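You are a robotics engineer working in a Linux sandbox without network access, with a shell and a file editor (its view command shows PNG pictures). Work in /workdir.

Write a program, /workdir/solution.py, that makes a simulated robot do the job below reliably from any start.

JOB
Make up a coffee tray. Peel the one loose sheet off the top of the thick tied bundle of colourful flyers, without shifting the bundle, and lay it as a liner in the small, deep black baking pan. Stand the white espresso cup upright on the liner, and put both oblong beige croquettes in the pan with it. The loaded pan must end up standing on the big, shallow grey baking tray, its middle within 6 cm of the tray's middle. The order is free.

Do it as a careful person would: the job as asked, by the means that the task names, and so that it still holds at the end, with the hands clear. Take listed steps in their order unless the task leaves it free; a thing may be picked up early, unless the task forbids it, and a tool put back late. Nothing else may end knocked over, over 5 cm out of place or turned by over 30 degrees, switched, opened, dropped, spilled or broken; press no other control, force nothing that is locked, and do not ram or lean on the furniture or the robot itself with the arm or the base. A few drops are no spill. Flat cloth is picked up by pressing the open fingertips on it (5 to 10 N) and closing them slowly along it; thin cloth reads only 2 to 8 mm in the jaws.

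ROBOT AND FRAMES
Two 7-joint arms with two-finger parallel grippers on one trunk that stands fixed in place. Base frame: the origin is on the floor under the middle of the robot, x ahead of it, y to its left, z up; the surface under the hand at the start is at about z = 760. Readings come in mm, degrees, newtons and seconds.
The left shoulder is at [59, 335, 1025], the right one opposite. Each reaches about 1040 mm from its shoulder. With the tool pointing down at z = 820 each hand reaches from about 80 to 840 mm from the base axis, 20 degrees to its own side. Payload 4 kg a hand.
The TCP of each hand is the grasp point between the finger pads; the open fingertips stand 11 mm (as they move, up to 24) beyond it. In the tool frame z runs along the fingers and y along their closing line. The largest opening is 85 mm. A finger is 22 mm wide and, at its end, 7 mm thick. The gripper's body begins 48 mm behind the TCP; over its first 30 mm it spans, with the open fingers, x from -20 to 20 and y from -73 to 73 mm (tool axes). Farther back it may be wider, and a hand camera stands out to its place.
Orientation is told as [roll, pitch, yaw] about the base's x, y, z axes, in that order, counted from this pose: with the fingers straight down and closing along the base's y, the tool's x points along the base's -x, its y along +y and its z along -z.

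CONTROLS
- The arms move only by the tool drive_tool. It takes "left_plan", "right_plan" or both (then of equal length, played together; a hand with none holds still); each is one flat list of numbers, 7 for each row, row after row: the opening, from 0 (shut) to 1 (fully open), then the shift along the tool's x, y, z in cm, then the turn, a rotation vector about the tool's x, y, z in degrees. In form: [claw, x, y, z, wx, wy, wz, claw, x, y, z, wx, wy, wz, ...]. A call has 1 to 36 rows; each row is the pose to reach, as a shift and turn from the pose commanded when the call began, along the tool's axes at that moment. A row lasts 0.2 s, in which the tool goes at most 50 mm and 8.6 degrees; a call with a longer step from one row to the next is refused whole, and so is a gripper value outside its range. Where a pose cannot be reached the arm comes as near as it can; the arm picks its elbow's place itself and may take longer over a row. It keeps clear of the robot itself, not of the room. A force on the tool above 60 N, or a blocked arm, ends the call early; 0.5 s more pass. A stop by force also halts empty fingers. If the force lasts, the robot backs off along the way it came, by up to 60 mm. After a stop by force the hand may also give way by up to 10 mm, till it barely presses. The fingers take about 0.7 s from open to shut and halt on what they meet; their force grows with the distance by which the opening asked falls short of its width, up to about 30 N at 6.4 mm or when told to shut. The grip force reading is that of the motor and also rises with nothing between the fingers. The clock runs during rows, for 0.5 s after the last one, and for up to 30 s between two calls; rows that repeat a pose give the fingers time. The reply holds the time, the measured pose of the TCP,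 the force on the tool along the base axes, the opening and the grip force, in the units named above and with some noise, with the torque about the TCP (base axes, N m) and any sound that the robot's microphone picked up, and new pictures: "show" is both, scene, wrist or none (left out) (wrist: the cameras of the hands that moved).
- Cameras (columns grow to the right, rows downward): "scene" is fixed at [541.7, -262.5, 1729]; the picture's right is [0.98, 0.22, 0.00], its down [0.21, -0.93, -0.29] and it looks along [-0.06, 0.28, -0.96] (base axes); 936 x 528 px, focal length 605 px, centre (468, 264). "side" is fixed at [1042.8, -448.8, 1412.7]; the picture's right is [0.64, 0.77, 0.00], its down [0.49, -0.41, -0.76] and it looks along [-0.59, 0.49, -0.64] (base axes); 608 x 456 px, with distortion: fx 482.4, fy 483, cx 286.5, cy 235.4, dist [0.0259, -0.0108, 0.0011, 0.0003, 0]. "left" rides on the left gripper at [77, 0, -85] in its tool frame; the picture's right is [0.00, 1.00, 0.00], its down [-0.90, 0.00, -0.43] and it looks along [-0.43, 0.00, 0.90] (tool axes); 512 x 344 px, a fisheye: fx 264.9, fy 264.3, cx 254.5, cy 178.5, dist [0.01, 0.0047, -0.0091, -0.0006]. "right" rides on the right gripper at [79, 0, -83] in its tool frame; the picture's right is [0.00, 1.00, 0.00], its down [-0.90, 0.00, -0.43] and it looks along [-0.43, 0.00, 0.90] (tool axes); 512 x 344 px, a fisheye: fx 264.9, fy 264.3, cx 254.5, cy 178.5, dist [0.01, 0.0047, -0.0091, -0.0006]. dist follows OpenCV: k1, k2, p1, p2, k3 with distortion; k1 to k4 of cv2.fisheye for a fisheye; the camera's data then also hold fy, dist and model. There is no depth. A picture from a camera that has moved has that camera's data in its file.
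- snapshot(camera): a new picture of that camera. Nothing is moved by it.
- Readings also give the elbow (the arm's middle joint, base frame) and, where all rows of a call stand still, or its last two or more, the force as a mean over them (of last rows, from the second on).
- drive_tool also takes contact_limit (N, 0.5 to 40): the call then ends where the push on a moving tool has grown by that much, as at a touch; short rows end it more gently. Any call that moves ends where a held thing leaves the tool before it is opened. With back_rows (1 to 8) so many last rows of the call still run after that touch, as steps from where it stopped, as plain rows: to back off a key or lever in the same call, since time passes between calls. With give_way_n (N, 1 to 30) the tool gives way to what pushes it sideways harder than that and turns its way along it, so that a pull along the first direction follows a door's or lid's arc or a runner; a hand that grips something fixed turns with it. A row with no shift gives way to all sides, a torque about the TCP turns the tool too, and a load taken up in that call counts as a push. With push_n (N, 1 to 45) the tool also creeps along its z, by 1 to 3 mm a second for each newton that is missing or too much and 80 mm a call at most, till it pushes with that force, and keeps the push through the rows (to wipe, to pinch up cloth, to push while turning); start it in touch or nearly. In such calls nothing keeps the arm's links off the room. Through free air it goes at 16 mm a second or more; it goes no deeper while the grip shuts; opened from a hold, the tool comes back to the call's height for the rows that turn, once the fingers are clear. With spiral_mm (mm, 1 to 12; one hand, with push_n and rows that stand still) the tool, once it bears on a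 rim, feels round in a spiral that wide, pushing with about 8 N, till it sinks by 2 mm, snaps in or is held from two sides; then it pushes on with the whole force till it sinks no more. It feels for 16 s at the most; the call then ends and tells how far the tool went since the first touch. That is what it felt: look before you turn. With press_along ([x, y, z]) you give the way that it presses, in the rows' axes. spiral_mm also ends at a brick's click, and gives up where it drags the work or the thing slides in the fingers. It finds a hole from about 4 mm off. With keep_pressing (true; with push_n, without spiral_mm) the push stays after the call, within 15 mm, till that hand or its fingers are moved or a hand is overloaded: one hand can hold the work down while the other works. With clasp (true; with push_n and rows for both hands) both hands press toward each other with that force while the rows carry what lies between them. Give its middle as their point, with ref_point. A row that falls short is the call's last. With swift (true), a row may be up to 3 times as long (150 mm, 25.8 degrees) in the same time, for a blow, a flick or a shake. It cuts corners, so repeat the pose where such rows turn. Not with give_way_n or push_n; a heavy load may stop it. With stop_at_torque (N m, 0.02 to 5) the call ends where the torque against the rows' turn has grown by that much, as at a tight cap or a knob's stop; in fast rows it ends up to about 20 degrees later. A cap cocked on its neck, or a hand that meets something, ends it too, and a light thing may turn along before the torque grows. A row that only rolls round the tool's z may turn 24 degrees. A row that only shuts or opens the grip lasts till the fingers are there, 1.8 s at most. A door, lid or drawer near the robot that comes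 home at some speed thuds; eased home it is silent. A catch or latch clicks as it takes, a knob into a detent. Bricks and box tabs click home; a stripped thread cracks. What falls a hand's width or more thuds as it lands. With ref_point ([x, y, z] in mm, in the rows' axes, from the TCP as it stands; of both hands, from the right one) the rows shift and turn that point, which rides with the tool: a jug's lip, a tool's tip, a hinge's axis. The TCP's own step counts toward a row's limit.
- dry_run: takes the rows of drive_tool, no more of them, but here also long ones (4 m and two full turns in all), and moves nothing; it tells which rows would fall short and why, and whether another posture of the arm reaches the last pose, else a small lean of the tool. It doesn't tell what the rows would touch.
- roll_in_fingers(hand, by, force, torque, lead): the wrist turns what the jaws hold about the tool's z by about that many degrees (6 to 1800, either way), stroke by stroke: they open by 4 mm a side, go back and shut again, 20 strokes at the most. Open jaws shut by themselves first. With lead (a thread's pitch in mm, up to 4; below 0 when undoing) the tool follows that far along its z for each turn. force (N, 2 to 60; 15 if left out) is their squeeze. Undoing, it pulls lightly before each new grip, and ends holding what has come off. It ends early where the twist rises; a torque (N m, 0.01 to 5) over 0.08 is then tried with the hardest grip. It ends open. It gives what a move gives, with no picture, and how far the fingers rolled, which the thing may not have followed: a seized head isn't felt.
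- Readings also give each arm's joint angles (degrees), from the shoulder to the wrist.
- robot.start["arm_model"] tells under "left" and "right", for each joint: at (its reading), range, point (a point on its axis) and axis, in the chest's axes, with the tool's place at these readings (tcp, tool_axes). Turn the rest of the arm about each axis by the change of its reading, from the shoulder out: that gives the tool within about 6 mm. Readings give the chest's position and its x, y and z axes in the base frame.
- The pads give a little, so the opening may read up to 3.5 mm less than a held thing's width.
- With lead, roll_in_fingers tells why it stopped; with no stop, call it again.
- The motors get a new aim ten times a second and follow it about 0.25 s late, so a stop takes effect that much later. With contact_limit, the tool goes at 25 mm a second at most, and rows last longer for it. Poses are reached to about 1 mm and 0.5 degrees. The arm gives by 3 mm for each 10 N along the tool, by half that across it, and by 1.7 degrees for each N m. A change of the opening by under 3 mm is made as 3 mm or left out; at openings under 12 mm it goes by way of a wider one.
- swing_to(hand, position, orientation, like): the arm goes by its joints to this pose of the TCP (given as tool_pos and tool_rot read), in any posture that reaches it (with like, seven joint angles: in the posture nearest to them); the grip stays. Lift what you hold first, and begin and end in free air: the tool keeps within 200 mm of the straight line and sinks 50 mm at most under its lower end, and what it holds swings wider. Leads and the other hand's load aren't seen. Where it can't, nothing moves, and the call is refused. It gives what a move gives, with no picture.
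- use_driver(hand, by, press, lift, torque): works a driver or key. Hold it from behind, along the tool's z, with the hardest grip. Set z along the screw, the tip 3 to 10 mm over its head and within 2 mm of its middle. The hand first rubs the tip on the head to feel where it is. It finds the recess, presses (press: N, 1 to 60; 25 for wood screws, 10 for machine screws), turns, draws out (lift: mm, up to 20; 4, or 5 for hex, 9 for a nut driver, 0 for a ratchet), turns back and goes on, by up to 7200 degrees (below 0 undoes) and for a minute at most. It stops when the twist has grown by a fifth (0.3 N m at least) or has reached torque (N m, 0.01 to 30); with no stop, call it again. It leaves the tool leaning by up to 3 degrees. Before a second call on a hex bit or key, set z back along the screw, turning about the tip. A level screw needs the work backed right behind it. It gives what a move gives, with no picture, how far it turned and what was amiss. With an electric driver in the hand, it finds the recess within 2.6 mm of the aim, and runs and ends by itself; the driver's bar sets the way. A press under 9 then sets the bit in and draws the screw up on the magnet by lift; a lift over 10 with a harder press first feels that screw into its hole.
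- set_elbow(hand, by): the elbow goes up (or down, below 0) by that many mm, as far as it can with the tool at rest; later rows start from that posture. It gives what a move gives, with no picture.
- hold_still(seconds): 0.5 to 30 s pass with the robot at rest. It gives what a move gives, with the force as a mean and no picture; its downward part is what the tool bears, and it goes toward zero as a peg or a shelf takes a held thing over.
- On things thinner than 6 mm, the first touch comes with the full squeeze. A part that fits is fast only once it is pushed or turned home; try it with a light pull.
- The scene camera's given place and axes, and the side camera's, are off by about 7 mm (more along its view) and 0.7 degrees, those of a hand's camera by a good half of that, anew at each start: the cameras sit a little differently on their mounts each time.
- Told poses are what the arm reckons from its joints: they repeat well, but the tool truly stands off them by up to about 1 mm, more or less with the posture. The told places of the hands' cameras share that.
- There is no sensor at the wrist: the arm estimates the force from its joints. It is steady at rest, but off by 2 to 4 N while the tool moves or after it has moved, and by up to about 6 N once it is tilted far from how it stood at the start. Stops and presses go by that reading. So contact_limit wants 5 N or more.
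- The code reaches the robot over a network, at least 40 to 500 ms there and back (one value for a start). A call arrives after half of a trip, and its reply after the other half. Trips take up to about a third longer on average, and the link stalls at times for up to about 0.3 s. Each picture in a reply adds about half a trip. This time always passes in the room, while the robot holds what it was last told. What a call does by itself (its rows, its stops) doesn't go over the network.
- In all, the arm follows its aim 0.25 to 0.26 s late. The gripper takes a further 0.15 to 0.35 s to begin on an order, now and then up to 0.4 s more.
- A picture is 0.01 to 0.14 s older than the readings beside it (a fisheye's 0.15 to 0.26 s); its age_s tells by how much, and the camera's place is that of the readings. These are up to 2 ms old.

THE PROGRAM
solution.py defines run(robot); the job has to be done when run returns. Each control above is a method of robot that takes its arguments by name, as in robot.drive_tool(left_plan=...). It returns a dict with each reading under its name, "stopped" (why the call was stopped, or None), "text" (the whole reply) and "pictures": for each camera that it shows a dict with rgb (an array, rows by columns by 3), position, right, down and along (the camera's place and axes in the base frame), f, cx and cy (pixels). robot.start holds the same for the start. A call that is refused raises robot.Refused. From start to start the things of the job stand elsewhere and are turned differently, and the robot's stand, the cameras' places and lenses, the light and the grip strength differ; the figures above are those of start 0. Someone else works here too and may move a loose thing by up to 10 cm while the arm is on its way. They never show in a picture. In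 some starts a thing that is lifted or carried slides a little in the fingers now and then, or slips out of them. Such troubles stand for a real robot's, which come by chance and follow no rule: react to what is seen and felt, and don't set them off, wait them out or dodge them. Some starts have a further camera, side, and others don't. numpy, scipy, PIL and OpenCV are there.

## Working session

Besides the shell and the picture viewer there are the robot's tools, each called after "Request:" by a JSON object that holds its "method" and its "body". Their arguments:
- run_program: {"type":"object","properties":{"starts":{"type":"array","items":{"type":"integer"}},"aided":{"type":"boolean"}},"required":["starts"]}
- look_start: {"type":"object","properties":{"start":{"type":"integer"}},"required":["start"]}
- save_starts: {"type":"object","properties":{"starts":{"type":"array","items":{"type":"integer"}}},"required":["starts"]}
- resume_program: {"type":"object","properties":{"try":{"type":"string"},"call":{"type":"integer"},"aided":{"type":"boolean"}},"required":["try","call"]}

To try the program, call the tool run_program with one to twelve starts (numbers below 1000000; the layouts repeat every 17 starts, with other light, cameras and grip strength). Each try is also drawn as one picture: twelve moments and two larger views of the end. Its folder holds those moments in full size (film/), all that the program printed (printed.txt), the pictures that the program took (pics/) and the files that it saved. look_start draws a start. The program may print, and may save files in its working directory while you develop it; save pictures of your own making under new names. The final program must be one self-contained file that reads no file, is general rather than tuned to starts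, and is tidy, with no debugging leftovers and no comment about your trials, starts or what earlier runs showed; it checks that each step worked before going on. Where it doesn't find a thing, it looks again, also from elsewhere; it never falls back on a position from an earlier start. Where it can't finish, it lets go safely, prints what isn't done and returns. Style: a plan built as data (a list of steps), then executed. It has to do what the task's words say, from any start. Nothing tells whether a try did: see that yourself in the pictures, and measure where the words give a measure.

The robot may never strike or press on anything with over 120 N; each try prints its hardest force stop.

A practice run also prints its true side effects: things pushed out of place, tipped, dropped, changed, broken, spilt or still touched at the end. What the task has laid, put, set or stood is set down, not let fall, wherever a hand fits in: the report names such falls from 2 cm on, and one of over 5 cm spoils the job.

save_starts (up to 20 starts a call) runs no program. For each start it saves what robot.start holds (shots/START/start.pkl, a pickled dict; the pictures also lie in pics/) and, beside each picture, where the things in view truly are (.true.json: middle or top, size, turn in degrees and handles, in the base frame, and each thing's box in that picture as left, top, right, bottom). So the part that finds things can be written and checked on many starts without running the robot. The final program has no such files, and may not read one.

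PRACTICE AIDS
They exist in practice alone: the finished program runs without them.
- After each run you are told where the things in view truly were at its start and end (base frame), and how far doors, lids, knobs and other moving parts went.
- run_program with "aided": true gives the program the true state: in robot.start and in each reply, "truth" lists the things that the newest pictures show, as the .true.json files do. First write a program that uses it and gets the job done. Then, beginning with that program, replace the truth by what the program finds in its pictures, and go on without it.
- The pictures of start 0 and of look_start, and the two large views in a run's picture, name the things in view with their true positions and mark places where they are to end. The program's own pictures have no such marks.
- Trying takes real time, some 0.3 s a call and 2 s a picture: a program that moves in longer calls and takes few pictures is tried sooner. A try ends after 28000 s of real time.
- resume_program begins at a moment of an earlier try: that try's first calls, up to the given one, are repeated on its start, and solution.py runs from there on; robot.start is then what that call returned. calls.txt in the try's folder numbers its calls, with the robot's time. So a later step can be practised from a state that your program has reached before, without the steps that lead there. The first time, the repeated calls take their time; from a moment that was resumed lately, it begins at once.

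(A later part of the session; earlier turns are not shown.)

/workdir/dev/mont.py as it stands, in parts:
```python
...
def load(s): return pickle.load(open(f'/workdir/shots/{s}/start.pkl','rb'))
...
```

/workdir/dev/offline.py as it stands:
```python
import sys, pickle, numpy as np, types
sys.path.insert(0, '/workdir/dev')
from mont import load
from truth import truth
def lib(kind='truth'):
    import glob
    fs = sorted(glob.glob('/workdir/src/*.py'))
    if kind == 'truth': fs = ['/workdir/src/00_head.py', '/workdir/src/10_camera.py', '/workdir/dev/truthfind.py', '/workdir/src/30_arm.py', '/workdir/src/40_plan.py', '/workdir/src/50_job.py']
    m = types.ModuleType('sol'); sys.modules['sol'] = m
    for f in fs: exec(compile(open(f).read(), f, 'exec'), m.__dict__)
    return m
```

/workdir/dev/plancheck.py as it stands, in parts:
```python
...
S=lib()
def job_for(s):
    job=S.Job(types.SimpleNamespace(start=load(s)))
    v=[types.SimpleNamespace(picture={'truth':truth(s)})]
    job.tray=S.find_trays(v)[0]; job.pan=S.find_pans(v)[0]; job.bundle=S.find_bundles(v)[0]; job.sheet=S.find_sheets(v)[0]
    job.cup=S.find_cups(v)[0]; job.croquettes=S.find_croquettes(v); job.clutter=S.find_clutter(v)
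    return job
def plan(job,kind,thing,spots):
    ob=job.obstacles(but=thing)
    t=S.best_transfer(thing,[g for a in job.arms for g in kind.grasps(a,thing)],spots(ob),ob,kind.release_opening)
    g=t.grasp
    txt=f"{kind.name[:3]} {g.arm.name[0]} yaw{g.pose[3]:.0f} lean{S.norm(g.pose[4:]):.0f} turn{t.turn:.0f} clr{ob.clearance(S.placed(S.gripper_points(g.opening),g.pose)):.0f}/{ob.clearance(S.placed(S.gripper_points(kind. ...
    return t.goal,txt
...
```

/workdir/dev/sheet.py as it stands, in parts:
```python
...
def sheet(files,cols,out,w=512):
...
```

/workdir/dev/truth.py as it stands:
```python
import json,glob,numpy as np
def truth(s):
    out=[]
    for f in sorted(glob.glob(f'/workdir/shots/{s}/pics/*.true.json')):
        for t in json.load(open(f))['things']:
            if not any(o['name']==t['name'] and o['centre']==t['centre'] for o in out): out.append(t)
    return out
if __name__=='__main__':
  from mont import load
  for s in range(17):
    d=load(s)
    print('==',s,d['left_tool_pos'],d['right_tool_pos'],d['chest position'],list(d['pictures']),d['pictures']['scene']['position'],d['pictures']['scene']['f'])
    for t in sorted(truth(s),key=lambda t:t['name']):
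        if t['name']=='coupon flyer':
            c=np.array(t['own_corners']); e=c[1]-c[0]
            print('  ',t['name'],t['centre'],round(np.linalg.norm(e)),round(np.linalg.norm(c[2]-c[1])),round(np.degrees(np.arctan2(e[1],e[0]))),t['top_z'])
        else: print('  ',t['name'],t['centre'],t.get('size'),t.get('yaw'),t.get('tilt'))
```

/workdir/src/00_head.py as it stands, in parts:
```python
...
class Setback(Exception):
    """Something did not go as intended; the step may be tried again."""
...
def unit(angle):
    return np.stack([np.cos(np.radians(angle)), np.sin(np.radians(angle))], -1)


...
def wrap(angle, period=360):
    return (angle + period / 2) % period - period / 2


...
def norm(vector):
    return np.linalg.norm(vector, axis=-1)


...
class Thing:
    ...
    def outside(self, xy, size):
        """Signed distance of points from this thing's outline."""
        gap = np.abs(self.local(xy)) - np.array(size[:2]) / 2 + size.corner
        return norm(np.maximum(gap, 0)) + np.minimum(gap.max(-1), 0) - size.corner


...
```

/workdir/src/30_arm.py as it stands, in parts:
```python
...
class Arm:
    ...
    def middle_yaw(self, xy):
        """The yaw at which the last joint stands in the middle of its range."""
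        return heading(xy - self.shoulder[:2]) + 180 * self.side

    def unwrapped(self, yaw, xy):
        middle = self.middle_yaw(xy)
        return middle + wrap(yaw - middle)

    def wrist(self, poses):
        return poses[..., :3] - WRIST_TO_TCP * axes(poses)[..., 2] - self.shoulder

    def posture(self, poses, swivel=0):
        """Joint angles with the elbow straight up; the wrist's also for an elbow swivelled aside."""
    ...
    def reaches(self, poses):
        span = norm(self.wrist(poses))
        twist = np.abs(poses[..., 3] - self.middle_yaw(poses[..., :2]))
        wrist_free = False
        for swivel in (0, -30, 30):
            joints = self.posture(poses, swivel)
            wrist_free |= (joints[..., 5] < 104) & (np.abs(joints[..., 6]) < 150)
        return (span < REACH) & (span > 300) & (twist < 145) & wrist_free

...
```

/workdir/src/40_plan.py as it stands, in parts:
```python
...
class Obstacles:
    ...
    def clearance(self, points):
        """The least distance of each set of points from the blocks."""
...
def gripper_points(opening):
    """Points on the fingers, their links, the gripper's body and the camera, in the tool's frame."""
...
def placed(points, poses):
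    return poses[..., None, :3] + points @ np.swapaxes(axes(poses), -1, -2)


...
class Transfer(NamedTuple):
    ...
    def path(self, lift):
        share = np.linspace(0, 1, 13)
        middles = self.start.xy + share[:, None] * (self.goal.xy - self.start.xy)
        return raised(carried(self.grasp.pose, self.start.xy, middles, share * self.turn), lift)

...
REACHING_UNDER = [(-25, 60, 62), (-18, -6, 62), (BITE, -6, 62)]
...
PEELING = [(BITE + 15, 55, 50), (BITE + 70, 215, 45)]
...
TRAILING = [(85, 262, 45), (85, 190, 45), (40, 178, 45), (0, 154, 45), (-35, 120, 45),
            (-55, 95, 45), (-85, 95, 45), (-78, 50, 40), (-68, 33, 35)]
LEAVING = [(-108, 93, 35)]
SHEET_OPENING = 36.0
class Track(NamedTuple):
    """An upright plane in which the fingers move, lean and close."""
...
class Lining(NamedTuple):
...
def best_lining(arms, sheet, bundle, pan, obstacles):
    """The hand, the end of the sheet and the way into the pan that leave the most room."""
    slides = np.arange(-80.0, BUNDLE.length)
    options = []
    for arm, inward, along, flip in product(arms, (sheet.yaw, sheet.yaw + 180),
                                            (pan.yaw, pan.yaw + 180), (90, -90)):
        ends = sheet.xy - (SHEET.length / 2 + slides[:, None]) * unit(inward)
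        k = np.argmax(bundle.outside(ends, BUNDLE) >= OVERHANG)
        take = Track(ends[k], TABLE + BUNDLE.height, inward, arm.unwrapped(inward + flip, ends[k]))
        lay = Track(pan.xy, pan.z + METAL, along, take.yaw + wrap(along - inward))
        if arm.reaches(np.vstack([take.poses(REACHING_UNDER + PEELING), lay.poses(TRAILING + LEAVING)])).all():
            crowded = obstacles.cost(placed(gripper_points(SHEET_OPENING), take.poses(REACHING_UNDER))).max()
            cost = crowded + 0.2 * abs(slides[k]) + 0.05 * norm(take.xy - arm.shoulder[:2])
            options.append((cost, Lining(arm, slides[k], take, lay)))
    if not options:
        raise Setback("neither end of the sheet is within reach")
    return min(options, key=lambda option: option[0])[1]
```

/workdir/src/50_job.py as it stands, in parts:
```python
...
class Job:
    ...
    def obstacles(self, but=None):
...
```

```bash
cd /workdir && python3 - <<'E'
import re
p='src/30_arm.py'; s=open(p).read()
s=s.replace("for swivel in (0, -30, 30):","for swivel in (0, -25, 25, -50, 50):")
open(p,'w').write(s)
p='src/40_plan.py'; s=open(p).read()
old=s[s.index("        if arm.reaches(np.vstack([take.poses(REACHING_UNDER + PEELING)"):s.index("    if not options:\n        raise Setback(\"neither")]
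new='''        hand = placed(gripper_points(SHEET_OPENING), take.poses(REACHING_UNDER))
        poses = np.vstack([take.poses(REACHING_UNDER + PEELING), lay.poses(TRAILING + LEAVING)])
        if arm.reaches(poses).all() and obstacles.clearance(hand).min() > 3:
            cost = obstacles.cost(hand).max() + 0.2 * abs(slides[k]) + 0.05 * norm(take.xy - arm.shoulder[:2])
            options.append((cost, Lining(arm, slides[k], take, lay)))
'''
s=s.replace(old,new)
open(p,'w').write(s)
E
time python3 dev/plancheck.py
```

```text
0 pan l yaw178 lean0 turn-5 clr100/68 lift45 | sheet r way96 yaw-174>-277 clr[83. 46. 12.] | cup l yaw192 lean8 turn-19 clr26/32 lift70 | cro r yaw-183 lean5 turn11 clr27/6 lift75 | cro r yaw-189 lean20 turn2 clr34/7 lift80
1 pan l yaw275 lean0 turn-95 clr100/24 lift45 | sheet r way96 yaw-174>-270 clr[83. 46. 12.] | cup l yaw171 lean12 turn-6 clr25/29 lift70 | cro r yaw-241 lean30 turn-14 clr11/13 lift70 | cro r yaw-175 lean10 turn10 clr35/7 lift80
2 pan l yaw198 lean0 turn72 clr100/39 lift75 | sheet r way96 yaw-174>-270 clr[83. 46. 12.] | cup l yaw68 lean20 turn82 clr30/24 lift70 | cro r yaw-144 lean15 turn24 clr8/15 lift70 | cro r yaw-162 lean15 turn12 clr5/11 lift80
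3 pan l yaw281 lean0 turn-11 clr100/39 lift75 | sheet r way96 yaw-174>-270 clr[83. 46. 12.] | cup l yaw248 lean16 turn-68 clr43/30 lift70 | cro r yaw-182 lean0 turn-88 clr31/15 lift80 | cro r yaw-226 lean6 turn16 clr49/13 lift80
4 pan r yaw9 lean0 turn-99 clr86/39 lift45 | sheet r way96 yaw-174>-270 clr[69. 12. 10.] | cup r yaw-132 lean24 turn-3 clr29/17 lift70 | cro r yaw-157 lean10 turn-38 clr17/15 lift80 | cro r yaw-208 lean15 turn43 clr26/15 lift70
5 pan l yaw169 lean0 turn-79 clr90/39 lift45 | sheet r way96 yaw-174>-270 clr[83. 46. 12.] | cup l yaw161 lean20 turn4 clr29/26 lift70 | cro r yaw-226 lean35 turn31 clr12/11 lift70 | cro r yaw-156 lean30 turn6 clr100/5 lift80
6 pan l yaw180 lean0 turn90 clr100/39 lift75 | sheet r way96 yaw-174>-270 clr[83. 46. 12.] | cup l yaw138 lean20 turn12 clr34/24 lift70 | cro r yaw-79 lean12 turn-131 clr1/14 lift70 | cro r yaw-174 lean15 turn24 clr25/11 lift80
7 pan l yaw179 lean0 turn1 clr100/24 lift45 | sheet r way96 yaw-174>-270 clr[83. 46. 12.] | cup l yaw166 lean12 turn-31 clr76/18 lift70 | cro r yaw-221 lean5 turn11 clr23/15 lift70 | cro r yaw-97 lean10 turn-53 clr53/16 lift80
8 pan l yaw181 lean0 turn-1 clr100/24 lift75 | sheet r way96 yaw-174>-270 clr[83. 46. 12.] | cup l yaw175 lean12 turn5 clr28/31 lift70 | cro r yaw-114 lean10 turn24 clr46/14 lift80 | cro r yaw-223 lean15 turn43 clr28/8 lift80
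9 pan l yaw90 lean0 turn87 clr16/68 lift75 | sheet r way96 yaw-174>-273 clr[83. 46. 12.] | cup l yaw88 lean8 turn29 clr66/14 lift70 | cro r yaw-232 lean10 turn34 clr37/15 lift70 | cro r yaw-116 lean15 turn-22 clr46/13 lift80
10 pan l yaw273 lean0 turn-3 clr100/39 lift45 | sheet r way96 yaw-174>-270 clr[83. 46. 12.] | cup r yaw-204 lean16 turn69 clr30/17 lift70 | cro r yaw-110 lean6 turn-85 clr7/21 lift70 | cro r yaw-112 lean0 turn7 clr40/14 lift70
11 pan l yaw169 lean0 turn11 clr100/24 lift45 | sheet r way96 yaw-174>-270 clr[83. 46. 12.] | cup l yaw136 lean12 turn-1 clr16/18 lift70 | cro r yaw-98 lean5 turn-7 clr84/13 lift70 | cro r yaw-223 lean10 turn88 clr22/12 lift70
12 pan l yaw180 lean0 turn-0 clr100/24 lift75 | sheet r way96 yaw-174>-270 clr[83. 46. 12.] | cup l yaw106 lean8 turn14 clr41/14 lift70 | cro r yaw-253 lean0 turn-32 clr50/14 lift70 | cro r yaw-61 lean5 turn-74 clr76/11 lift75
13 pan l yaw90 lean0 turn90 clr50/24 lift45 | sheet r way96 yaw-174>-270 clr[83. 46. 12.] | cup l yaw103 lean4 turn-13 clr31/15 lift70 | cro r yaw-281 lean0 turn-4 clr14/14 lift70 | cro r yaw-94 lean5 turn-26 clr100/14 lift75
14 pan l yaw152 lean0 turn28 clr100/24 lift45 | sheet r way96 yaw-174>-270 clr[83. 46. 12.] | cup r yaw-117 lean8 turn-3 clr64/14 lift70 | cro r yaw-203 lean0 turn-22 clr49/15 lift75 | cro r yaw-254 lean0 turn29 clr14/9 lift75
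15 pan l yaw107 lean0 turn73 clr87/24 lift45 | sheet r way96 yaw-174>-270 clr[83. 46. 12.] | cup l yaw66 lean0 turn-6 clr67/15 lift70 | cro r yaw-190 lean5 turn-5 clr94/14 lift80 | cro r yaw-181 lean10 turn16 clr26/15 lift80
16 pan l yaw90 lean0 turn86 clr19/68 lift75 | neither end of the sheet is within reach | cup l yaw187 lean12 turn4 clr78/29 lift70 | cro r yaw-199 lean6 turn-15 clr19/16 lift80 | cro r yaw-71 lean10 turn52 clr55/7 lift75
real	1m22.798s
user	1m22.362s
sys	0m0.427s
```

```bash
cd /workdir && cat > /tmp/t.py <<'E'
import sys; sys.path.insert(0,'dev')
from plancheck import *
for s in (16,9,0):
  job=job_for(s); arm=job.arms[1]
  job.pan,txt=plan(job,S.PANS,job.pan,job.spots_on_tray)
  print(job.tray,job.pan,job.bundle,job.sheet,job.cup, [a.shoulder for a in job.arms])
  lay=S.Track(job.pan.xy,767,S.wrap(job.pan.yaw,180),-270+S.wrap(job.pan.yaw,180))
  P=lay.poses(S.TRAILING+S.LEAVING)
  print('span',S.norm(arm.wrist(P)).round(), 'twist',(P[:,3]-arm.middle_yaw(P[:,:2])).round(), arm.reaches(P))
  for sw in (-50,):
    j=arm.posture(P,sw); print(sw,j[:,5].round(),j[:,6].round())
E
python3 /tmp/t.py; for s in $(seq 0 16); do python3 - <<E
import sys; sys.path.insert(0,'dev')
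from truth import truth
t={x['name']:x for x in truth($s)}
print($s,t['baking tray']['centre'],t['baking tray']['yaw'],t['tied bundle of flyers']['centre'],t['tied bundle of flyers']['yaw'], t['coupon flyer']['centre'],t['coupon flyer']['yaw'])
E
done
```

```text
Thing(xy=array([707.,  40.]), yaw=-94.0, z=760.0, score=0.0) Thing(xy=array([699.0194876 ,  40.55805179]), yaw=np.float64(176.0), z=763.6, score=0.0) Thing(xy=array([ 470., -270.]), yaw=0.0, z=760.0, score=0.0) Thing(xy=array([ 450., -270.]), yaw=np.float64(96.02399308231962), z=816.0, score=0.0) Thing(xy=array([475.85837688,   9.31551752]), yaw=-173.0, z=760.0, score=0.0) [array([  59.4,  335.6, 1024.8]), array([  57. , -334.3, 1024.8])]
span [669. 647. 612. 580. 550. 534. 517. 530. 551. 535.] twist [-122. -122. -123. -125. -127. -128. -129. -129. -128. -130.] [ True  True  True  True  True  True  True  True  True  True]
-50 [50. 41. 36. 31. 25. 22. 21. 24. 30. 35.] [-117. -117. -116. -116. -116. -117. -119. -111. -107. -111.]
Thing(xy=array([707., 106.]), yaw=87.0, z=760.0, score=0.0) Thing(xy=array([699.01096372, 106.41868765]), yaw=np.float64(177.0), z=763.6, score=0.0) Thing(xy=array([ 470., -220.]), yaw=0.0, z=760.0, score=0.0) Thing(xy=array([ 450., -220.]), yaw=np.float64(96.02399308231962), z=816.0, score=0.0) Thing(xy=array([459.33690956,  51.01157429]), yaw=88.0, z=760.0, score=0.0) [array([  56.6,  334. , 1024.8]), array([  59.7, -335.6, 1024.8])]
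span [706. 685. 653. 622. 595. 580. 564. 576. 596. 581.] twist [-125. -125. -127. -128. -130. -131. -133. -132. -132. -134.] [ True  True  True  True  True  True  True  True  True  True]
-50 [59. 49. 43. 38. 32. 29. 28. 30. 36. 40.] [-127. -127. -127. -128. -130. -131. -133. -126. -121. -123.]
Thing(xy=array([719.,  87.]), yaw=-97.0, z=760.0, score=0.0) Thing(xy=array([711.05963079,  87.97495475]), yaw=np.float64(-7.0), z=763.6, score=0.0) Thing(xy=array([ 470., -270.]), yaw=0.0, z=760.0, score=0.0) Thing(xy=array([ 450., -270.]), yaw=np.float64(96.02399308231962), z=816.0, score=0.0) Thing(xy=array([502.58480441, -77.04967787]), yaw=-168.0, z=760.0, score=0.0) [array([  59.2,  335.3, 1024.8]), array([  59.4, -335.3, 1024.8])]
span [710. 689. 658. 629. 604. 590. 575. 586. 604. 591.] twist [-127. -127. -129. -131. -133. -134. -135. -135. -134. -137.] [ True  True  True  True  True  True  True  True  True  True]
-50 [62. 51. 45. 40. 35. 32. 31. 33. 38. 43.] [-130. -131. -131. -133. -135. -137. -140. -133. -127. -128.]Traceback (most recent call last):
  File "<stdin>", line 4, in <module>
KeyError: 'yaw'
Traceback (most recent call last):
  File "<stdin>", line 4, in <module>
KeyError: 'yaw'
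Traceback (most recent call last):
  File "<stdin>", line 4, in <module>
KeyError: 'yaw'
Traceback (most recent call last):
  File "<stdin>", line 4, in <module>
KeyError: 'yaw'
Traceback (most recent call last):
  File "<stdin>", line 4, in <module>
KeyError: 'yaw'
Traceback (most recent call last):
  File "<stdin>", line 4, in <module>
KeyError: 'yaw'
Traceback (most recent call last):
  File "<stdin>", line 4, in <module>
KeyError: 'yaw'
Traceback (most recent call last):
  File "<stdin>", line 4, in <module>
KeyError: 'yaw'
Traceback (most recent call last):
  File "<stdin>", line 4, in <module>
KeyError: 'yaw'
Traceback (most recent call last):
  File "<stdin>", line 4, in <module>
KeyError: 'yaw'
Traceback (most recent call last):
  File "<stdin>", line 4, in <module>
KeyError: 'yaw'
Traceback (most recent call last):
  File "<stdin>", line 4, in <module>
KeyError: 'yaw'
Traceback (most recent call last):
  File "<stdin>", line 4, in <module>
KeyError: 'yaw'
Traceback (most recent call last):
  File "<stdin>", line 4, in <module>
KeyError: 'yaw'
Traceback (most recent call last):
  File "<stdin>", line 4, in <module>
KeyError: 'yaw'
Traceback (most recent call last):
  File "<stdin>", line 4, in <module>
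KeyError: 'yaw'
Traceback (most recent call last):
  File "<stdin>", line 4, in <module>
KeyError: 'yaw'
```

```bash
cd /workdir && cat > /tmp/t.py <<'E'
import sys; sys.path.insert(0,'dev')
from plancheck import *
s=16
job=job_for(s); arm=job.arms[1]
job.pan,txt=plan(job,S.PANS,job.pan,job.spots_on_tray)
print(job.croquettes)
ob=job.obstacles()
for inward in (96,276):
    slides = np.arange(-80.0, 280)
    ends = job.sheet.xy - (100 + slides[:, None]) * S.unit(inward)
    k = np.argmax(job.bundle.outside(ends, S.BUNDLE) >= S.OVERHANG)
    take = S.Track(ends[k], 816, inward, arm.unwrapped(inward + 90, ends[k]))
    P=take.poses(S.REACHING_UNDER+S.PEELING)
    print(inward,slides[k],take,arm.reaches(P),S.norm(arm.wrist(P)).round(), arm.posture(P)[:,5:].round().T, ob.clearance(S.placed(S.gripper_points(36),P)))
for t in truth(16): print(t['name'],t.get('centre'),t.get('size'),t.get('yaw'))
E
python3 /tmp/t.py
```

```text
[Thing(xy=array([ 507., -436.]), yaw=-19.0, z=760.0, score=0.0), Thing(xy=array([ 756., -235.]), yaw=-71.0, z=760.0, score=0.0)]
96 38.0 Track(xy=array([ 464.42492793, -407.24402156]), z=816, way=96, yaw=np.float64(-173.99999999999997)) [ True  True  True  True  True] [589. 587. 558. 522. 532.] [[99. 94. 89. 82. 93.]
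 [60. 64. 65. 58. 41.]] [ 68.64466593   2.53525148   7.21625115  39.47076284 100.        ]
276 38.0 Track(xy=array([ 435.57507207, -132.75597844]), z=816, way=276, yaw=np.float64(5.999999999999972)) [False False False False False] [623. 621. 591. 553. 556.] [[105. 100.  94.  87.  97.]
 [122. 118. 116. 122. 137.]] [ 49.64283636  -1.95702013  12.37528557  39.47076284 100.        ]
coupon flyer [450.0, -270.0, 816.0] None None
baking pan [460.0, 190.0, 780.0] [170.0, 200.0, 40.0] 0.0
espresso cup [457.0, 7.0, 785.0] [91.0, 53.0, 50.0] -173.0
croquette [507.0, -436.0, 771.0] [65.0, 26.0, 26.0] -19.0
croquette [756.0, -235.0, 773.0] [65.0, 26.0, 26.0] -71.0
baking tray [707.0, 40.0, 770.0] [360.0, 260.0, 20.0] -94.0
tied bundle of flyers [470.0, -270.0, 788.0] [280.0, 200.0, 56.0] 0.0
table rag [433.0, 473.0, 764.0] None None
tortilla press lever [696.0, 490.0, 806.0] None None
tortilla press [678.0, 490.0, 795.0] [170.0, 252.0, 70.0] 90.0
flour canister [800.0, 350.0, 815.0] [84.0, 84.0, 110.0] 90.0
```

```bash
cd /workdir && for r in 011_start0 011_start2 016_start12 016_start16; do grep -E "PIC.*slide_sheet|PIC.*lay_liner/look" runs/$r/log.txt | grep coupon | cut -c1-330; done; python3 - <<'E'
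import sys; sys.path.insert(0,'dev')
from truth import truth
for s in range(17):
  t={x['name']:x for x in truth(s)}
  print(s,t['baking tray']['centre'],t['baking tray']['yaw'],t['tied bundle of flyers']['centre'], t['coupon flyer']['centre'], t['espresso cup']['centre'][:2],[x['centre'][:2] for x in truth(s) if x['name']=='croquette'])
E
```

```text
52 PIC right lay_liner/look ('coupon flyer', [455.0, -308.0, 816.0], None, None, [[410.0, -413.0, 813.0], [519.0, -403.0, 813.0], [501.0, -204.0, 816.0], [391.0, -214.0, 816.0]], 1.0)
62 PIC right lay_liner/look ('coupon flyer', [759.0, 81.0, 955.0], None, None, [[728.0, 143.0, 1043.0], [714.0, 34.0, 1045.0], [768.0, 23.0, 859.0], [781.0, 132.0, 856.0]], 0.33)
52 PIC right lay_liner/look ('coupon flyer', [504.0, -257.0, 816.0], None, None, [[460.0, -362.0, 813.0], [569.0, -351.0, 814.0], [549.0, -152.0, 816.0], [439.0, -164.0, 816.0]], 1.0)
62 PIC right lay_liner/look ('coupon flyer', [818.0, 49.0, 956.0], None, None, [[780.0, 106.0, 1044.0], [781.0, -4.0, 1047.0], [833.0, -8.0, 860.0], [834.0, 102.0, 858.0]], 0.31)
59 PIC right lay_liner/slide_sheet_over_edge/look ('coupon flyer', [395.0, -233.0, 816.0], None, None, [[352.0, -338.0, 816.0], [461.0, -326.0, 816.0], [438.0, -127.0, 811.0], [329.0, -140.0, 814.0]], 1.0)
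69 PIC right lay_liner/look ('coupon flyer', [782.0, -8.0, 955.0], None, None, [[806.0, -70.0, 864.0], [799.0, 39.0, 854.0], [738.0, 52.0, 1038.0], [735.0, -58.0, 1039.0]], 0.38)
72 PIC right lay_liner/look ('coupon flyer', [669.0, -3.0, 777.0], None, None, [[765.0, -57.0, 768.0], [765.0, 53.0, 768.0], [585.0, 53.0, 815.0], [584.0, -57.0, 816.0]], 0.96)
59 PIC right lay_liner/slide_sheet_over_edge/look ('coupon flyer', [444.0, -233.0, 816.0], None, None, [[399.0, -338.0, 816.0], [509.0, -327.0, 816.0], [489.0, -129.0, 811.0], [380.0, -139.0, 814.0]], 1.0)
69 PIC right lay_liner/look ('coupon flyer', [811.0, 31.0, 958.0], None, None, [[831.0, -31.0, 866.0], [830.0, 79.0, 858.0], [772.0, 92.0, 1043.0], [762.0, -17.0, 1043.0]], 0.38) ('espresso cup', [469.0, 8.0, 785.0], -178.0, 0)
72 PIC right lay_liner/look ('coupon flyer', [701.0, 41.0, 777.0], None, None, [[793.0, -20.0, 768.0], [801.0, 89.0, 768.0], [621.0, 103.0, 814.0], [612.0, -7.0, 816.0]], 0.96)
0 [719.0, 87.0, 770.0] -97.0 [470.0, -270.0, 788.0] [450.0, -270.0, 816.0] [484.0, -81.0] [[722.0, -239.0], [752.0, -171.0]]
1 [737.0, 49.0, 770.0] 0.0 [470.0, -220.0, 788.0] [450.0, -220.0, 816.0] [460.0, -29.0] [[662.0, -226.0], [743.0, -150.0]]
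2 [787.0, 49.0, 770.0] 0.0 [520.0, -220.0, 788.0] [500.0, -220.0, 816.0] [540.0, 96.0] [[716.0, -293.0], [810.0, -117.0]]
3 [737.0, 0.0, 770.0] 0.0 [470.0, -270.0, 788.0] [450.0, -270.0, 816.0] [461.0, 77.0] [[660.0, -350.0], [713.0, -213.0]]
4 [787.0, -1.0, 770.0] 0.0 [520.0, -270.0, 788.0] [500.0, -270.0, 816.0] [499.0, -45.0] [[571.0, -437.0], [743.0, -188.0]]
5 [787.0, 50.0, 770.0] 0.0 [520.0, -220.0, 788.0] [500.0, -220.0, 816.0] [481.0, -26.0] [[806.0, -134.0], [893.0, -261.0]]
6 [787.0, 49.0, 770.0] 0.0 [520.0, -220.0, 788.0] [500.0, -220.0, 816.0] [520.0, 120.0] [[699.0, -148.0], [790.0, -135.0]]
7 [737.0, 49.0, 770.0] 0.0 [470.0, -220.0, 788.0] [450.0, -220.0, 816.0] [446.0, 12.0] [[680.0, -177.0], [746.0, -151.0]]
8 [737.0, 49.0, 770.0] 0.0 [470.0, -220.0, 788.0] [450.0, -220.0, 816.0] [494.0, -3.0] [[772.0, -228.0], [703.0, -139.0]]
9 [707.0, 106.0, 770.0] 87.0 [470.0, -220.0, 788.0] [450.0, -220.0, 816.0] [460.0, 70.0] [[703.0, -307.0], [764.0, -148.0]]
10 [737.0, -1.0, 770.0] 0.0 [470.0, -270.0, 788.0] [450.0, -270.0, 816.0] [474.0, -85.0] [[663.0, -341.0], [706.0, -201.0]]
11 [737.0, 49.0, 770.0] 0.0 [470.0, -220.0, 788.0] [450.0, -220.0, 816.0] [501.0, -34.0] [[754.0, -295.0], [681.0, -166.0]]
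12 [687.0, -1.0, 770.0] 0.0 [420.0, -270.0, 788.0] [400.0, -270.0, 816.0] [415.0, -24.0] [[667.0, -208.0], [689.0, -351.0]]
13 [687.0, 49.0, 770.0] 0.0 [420.0, -220.0, 788.0] [400.0, -220.0, 816.0] [426.0, 4.0] [[627.0, -140.0], [721.0, -241.0]]
14 [687.0, -1.0, 770.0] 0.0 [420.0, -270.0, 788.0] [400.0, -270.0, 816.0] [372.0, -61.0] [[642.0, -345.0], [627.0, -223.0]]
15 [687.0, 99.0, 770.0] 0.0 [420.0, -170.0, 788.0] [400.0, -170.0, 816.0] [385.0, 80.0] [[755.0, -196.0], [644.0, -85.0]]
16 [707.0, 40.0, 770.0] -94.0 [470.0, -270.0, 788.0] [450.0, -270.0, 816.0] [457.0, 7.0] [[507.0, -436.0], [756.0, -235.0]]
```

```bash
cd /workdir && sed -i 's/obstacles.clearance(hand).min() > 3/obstacles.clearance(hand).min() > 0/' src/40_plan.py && cat > dev/data.py <<'E'
import glob, pickle, os, numpy as np, cv2
def runs(pattern='*'):
    return sorted(d for d in glob.glob('/workdir/runs/'+pattern) if os.path.exists(d+'/rec.pkl'))
def shots(run):
    _, rec = pickle.load(open(run+'/rec.pkl','rb'))
    fs = sorted(f for f in glob.glob(run+'/pics/*.png') if not os.path.basename(f).startswith('000_'))
    fs.sort(key=lambda f:int(os.path.basename(f).split('_')[0]))
    if len(fs)!=len(rec): print('mismatch',run,len(fs),len(rec))
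    for f,m in zip(fs,rec):
        m=dict(m); m['file']=f; m['run']=os.path.basename(run)
        yield m
def rgb(m): return cv2.imread(m['file'])[...,::-1].copy()
E
python3 - <<'E'
import sys; sys.path.insert(0,'dev')
from data import *
for r in runs():
    s=list(shots(r)); print(os.path.basename(r),len(s))
s=list(shots('/workdir/runs/016_start12'))
for m in s: print(os.path.basename(m['file']),m['where'],np.round(m['position']),m['grip_width'])
print({k:v for k,v in s[0].items() if k!='truth'}); print(s[0]['truth'])
E
cat dev/sheet.py
```

```text
008_start1 22
011_start0 22
011_start2 22
011_start3 22
011_start4 29
011_start5 22
011_start6 22
011_start7 22
011_start8 29
013_start6 12
014_start6 6
015_start6 19
016_start10 13
016_start11 46
016_start12 32
016_start13 44
016_start14 13
016_start15 52
016_start16 32
016_start4 13
016_start6 44
016_start9 15
007_left.png survey/look_from/look [ 569.  200. 1180.] 85.1
011_left.png survey/look_from/look [ 600.   62. 1129.] 85.1
015_left.png survey/look_from/look [ 599.  399. 1130.] 85.1
020_right.png survey/look_from/look [ 570. -201. 1182.] 85.1
024_right.png survey/look_from/look [ 601.  -60. 1130.] 85.1
028_right.png survey/look_from/look [ 602. -398. 1131.] 85.1
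034_left.png put_pan_on_tray/move/approach/look [464. 238. 987.] 85.1
037_left.png put_pan_on_tray/move/approach/look [464. 238. 921.] 32.6
044_left.png put_pan_on_tray/move/look [744.  83. 955.] 3.0
054_left.png put_pan_on_tray/inspect/look_down_on/look_from/look [ 649.   10. 1058.] 82.9
057_left.png put_pan_on_tray/inspect/look_down_on/look_from/look [ 648.    8. 1058.] 82.9
063_right.png lay_liner/slide_sheet_over_edge/look [ 473. -221. 1075.] 85.1
075_right.png lay_liner/slide_sheet_over_edge/look [ 473. -222. 1074.] 85.1
088_right.png lay_liner/look [ 678.   75. 1104.] 1.5
092_right.png lay_liner/look [538.  76. 891.] 1.5
099_right.png lay_liner/inspect/look_down_on/look_from/look [ 650.  -10. 1060.] 83.6
102_right.png lay_liner/inspect/look_down_on/look_from/look [ 651.  -12. 1060.] 83.6
108_left.png stand_cup/move/approach/look [ 437. -103.  995.] 82.9
112_left.png stand_cup/move/approach/look [ 437. -103.  940.] 74.7
118_left.png stand_cup/move/look [738. -55. 960.] 52.2
127_left.png stand_cup/inspect/look_down_on/look_from/look [ 649.    9. 1059.] 83.2
130_left.png stand_cup/inspect/look_down_on/look_from/look [ 649.    7. 1059.] 83.2
136_right.png put_croquette/move/approach/look [ 646. -134.  977.] 83.6
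139_right.png put_croquette/move/approach/look [ 646. -134.  897.] 39.2
145_right.png put_croquette/move/look [650.  42. 942.] 23.3
154_right.png put_croquette/inspect/look_down_on/look_from/look [ 650.  -10. 1060.] 85.1
158_right.png put_croquette/inspect/look_down_on/look_from/look [ 651.  -12. 1060.] 85.1
162_right.png put_croquette/move/approach/look [ 727. -418.  977.] 85.1
165_right.png put_croquette/move/approach/look [ 727. -417.  896.] 39.2
171_right.png put_croquette/move/look [681. -16. 941.] 24.1
180_right.png put_croquette/inspect/look_down_on/look_from/look [ 652.  -11. 1060.] 83.2
183_right.png put_croquette/inspect/look_down_on/look_from/look [ 649.  -12. 1060.] 83.2
{'position': array([ 568.8,  200.1, 1179.9]), 'right': array([ 5.e-04, -1.e+00, -4.e-04]), 'down': array([-1.0e+00, -5.0e-04,  6.3e-03]), 'along': array([-6.3e-03,  4.0e-04, -1.0e+00]), 'f': 264.9, 'cx': 254.5, 'cy': 178.5, 'fy': 264.3, 'dist': array([ 0.01  ,  0.0047, -0.0091, -0.0006]), 'model': 'fisheye', 'age_s': 0.239, 'n': 5, 'hand': 'left', 'where': 'survey/look_from/look', 'tool_pos': [535.4, 200.3, 1072.0], 'tool_rot': [0.0, 25.2, -179.9], 'grip_width': 85.1, 'file': '/workdir/runs/016_start12/pics/007_left.png', 'run': '016_start12'}
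[{'name': 'coupon flyer', 'centre': [400.0, -270.0, 816.0], 'corners': [[465.0, -364.0, 816.0], [444.0, -165.0, 816.0], [335.0, -176.0, 816.0], [356.0, -375.0, 816.0]], 'top_z': 817.0, 'own_corners': [[356.0, -375.0, 816.0], [465.0, -364.0, 816.0], [444.0, -165.0, 816.0], [335.0, -176.0, 816.0]], 'lies_open': 1.0}, {'name': 'baking pan', 'centre': [387.0, 155.0, 780.0], 'size': [170.0, 200.0, 40.0], 'yaw': 90.0, 'tilt': 0, 'foot_top_z': [760.0, 800.0]}, {'name': 'espresso cup', 'centre': [415.0, -24.0, 785.0], 'size': [91.0, 53.0, 50.0], 'yaw': 106.0, 'tilt': 0, 'foot_top_z': [760.0, 810.0], 'handles': [[404.0, 13.0, 788.0]]}, {'name': 'croquette', 'centre': [667.0, -208.0, 771.0], 'size': [65.0, 26.0, 26.0], 'yaw': -73.0, 'tilt': 23, 'foot_top_z': [753.0, 789.0]}, {'name': 'croquette', 'centre': [689.0, -351.0, 773.0], 'size': [65.0, 26.0, 26.0], 'yaw': 119.0, 'tilt': 7, 'foot_top_z': [756.0, 790.0]}, {'name': 'baking tray', 'centre': [687.0, -1.0, 770.0], 'size': [360.0, 260.0, 20.0], 'yaw': 0.0, 'tilt': 0, 'foot_top_z': [760.0, 780.0]}, {'name': 'tied bundle of flyers', 'centre': [420.0, -270.0, 788.0], 'size': [280.0, 200.0, 56.0], 'yaw': 0.0, 'tilt': 0, 'foot_top_z': [760.0, 816.0]}, {'name': 'kitchen scale', 'centre': [630.0, -490.0, 769.0], 'size': [170.0, 220.0, 18.0], 'yaw': 90.0, 'tilt': 0, 'foot_top_z': [760.0, 778.0]}, {'name': 'flour canister', 'centre': [750.0, 350.0, 815.0], 'size': [84.0, 84.0, 110.0], 'yaw': 90.0, 'tilt': 0, 'foot_top_z': [760.0, 870.0]}, {'name': 'tortilla press lever', 'centre': [646.0, 490.0, 806.0], 'handles': [[790.0, 490.0, 833.0]], 'moves': 'turns', 'axis': [0.0, -1.0, 0.0], 'pivot': [527.0, 490.0, 800.0], 'now': -0.0, 'shut_open': [0.0, 105.0]}, {'name': 'kitchen scale tare button', 'centre': [716.0, -435.0, 779.0], 'handles': [[716.0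, -435.0, 781.0]], 'moves': 'slides', 'axis': [0.0, 0.0, -1.0], 'now': -0.0, 'shut_open': [0.0, 2.0]}, {'name': 'tortilla press', 'centre': [628.0, 490.0, 795.0], 'size': [170.0, 252.0, 70.0], 'yaw': 90.0, 'tilt': 0, 'foot_top_z': [760.0, 830.0]}, {'name': 'table rag', 'centre': [383.0, 473.0, 764.0], 'corners': [[450.0, 405.0, 761.0], [450.0, 533.0, 767.0], [320.0, 536.0, 761.0], [322.0, 406.0, 761.0]], 'top_z': 782.0, 'own_corners': [[320.0, 536.0, 761.0], [319.0, 529.0, 762.0], [323.0, 530.0, 764.0], [331.0, 534.0, 765.0]], 'lies_open': 0.29}]
import sys,glob,cv2,numpy as np,os
# usage: sheet.py rundir pattern cols out [scale]
def sheet(files,cols,out,w=512):
    ims=[]
    for f in files:
        im=cv2.imread(f); h=int(im.shape[0]*w/im.shape[1]); im=cv2.resize(im,(w,h),interpolation=cv2.INTER_AREA)
        cv2.putText(im,os.path.basename(f)[:-4],(5,18),0,0.6,(0,255,0),2); ims.append(im)
    H=max(i.shape[0] for i in ims)
    ims=[cv2.copyMakeBorder(i,0,H-i.shape[0],0,0,0) for i in ims]
    while len(ims)%cols: ims.append(np.zeros_like(ims[0]))
    cv2.imwrite(out,np.vstack([np.hstack(ims[k:k+cols]) for k in range(0,len(ims),cols)]),[cv2.IMWRITE_JPEG_QUALITY,90])
if __name__=='__main__':
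    cols=int(sys.argv[1]); w=int(sys.argv[2]); sheet(sys.argv[3:],cols,'/workdir/dev/s.jpg',w)
```

```bash
cd /workdir && python3 dev/sheet.py 4 480 $(ls runs/016_start12/pics/*.png | grep -v 000_ | head -16)
```

```text
(no output)
```

View /workdir/dev/s.jpg

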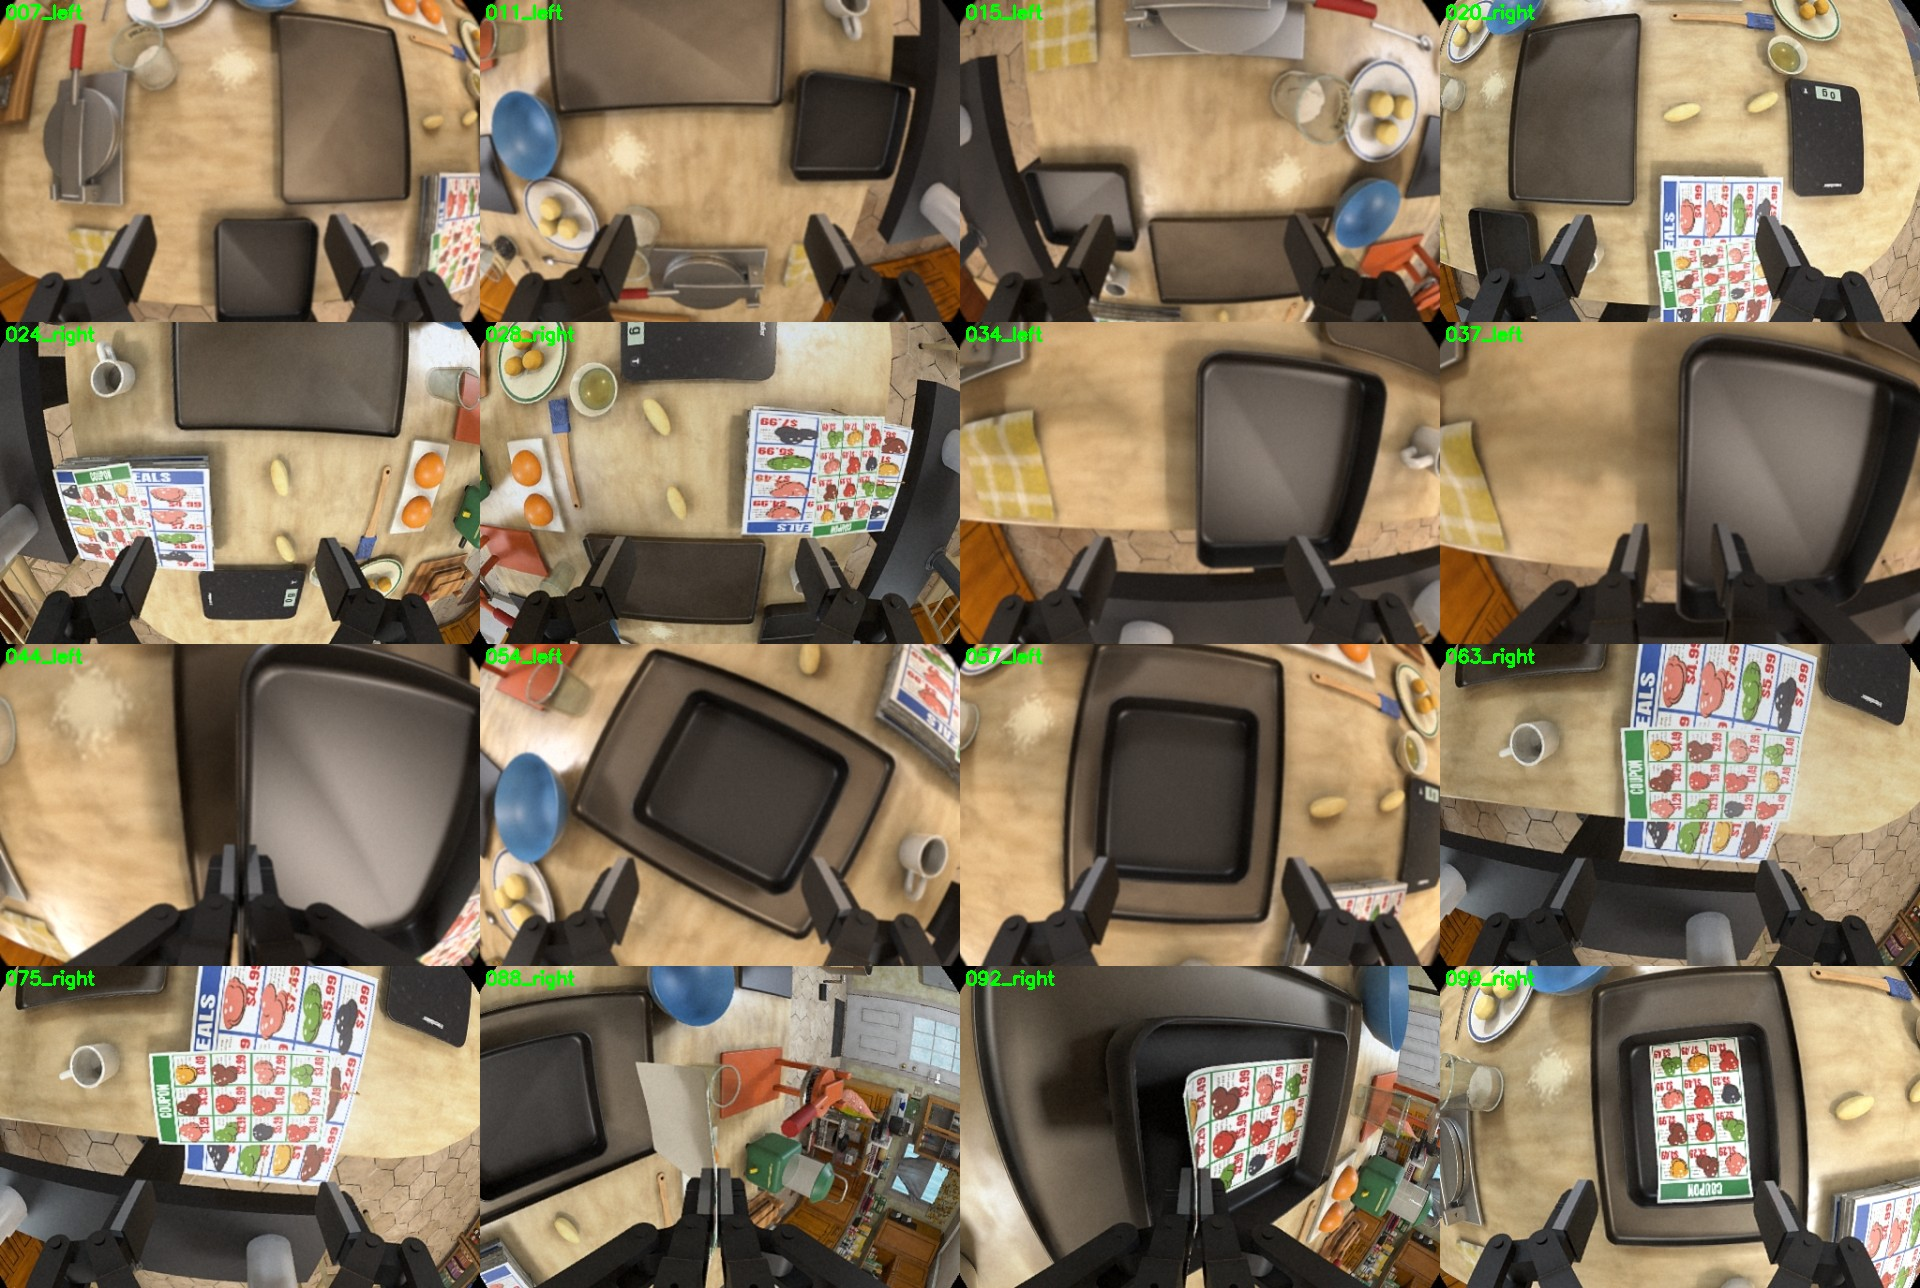

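```bash
cd /workdir && python3 - <<'E'
import sys; sys.path.insert(0,'dev')
from data import *
from sheet import sheet
fs=[]
for r in runs():
    s=list(shots(r))
    if s[0]['where'].startswith('survey') and len(s)>=6 and not any(k in r for k in('013','014','015','011_start4','011_start6')): fs.append(s[4]['file'])
sheet(fs,5,'dev/s.jpg',400); print([f.split('/')[-3] for f in fs])
E
```

```text
['008_start1', '011_start0', '011_start2', '011_start3', '011_start5', '011_start7', '011_start8', '016_start10', '016_start11', '016_start12', '016_start13', '016_start14', '016_start15', '016_start16', '016_start4', '016_start6', '016_start9']
```

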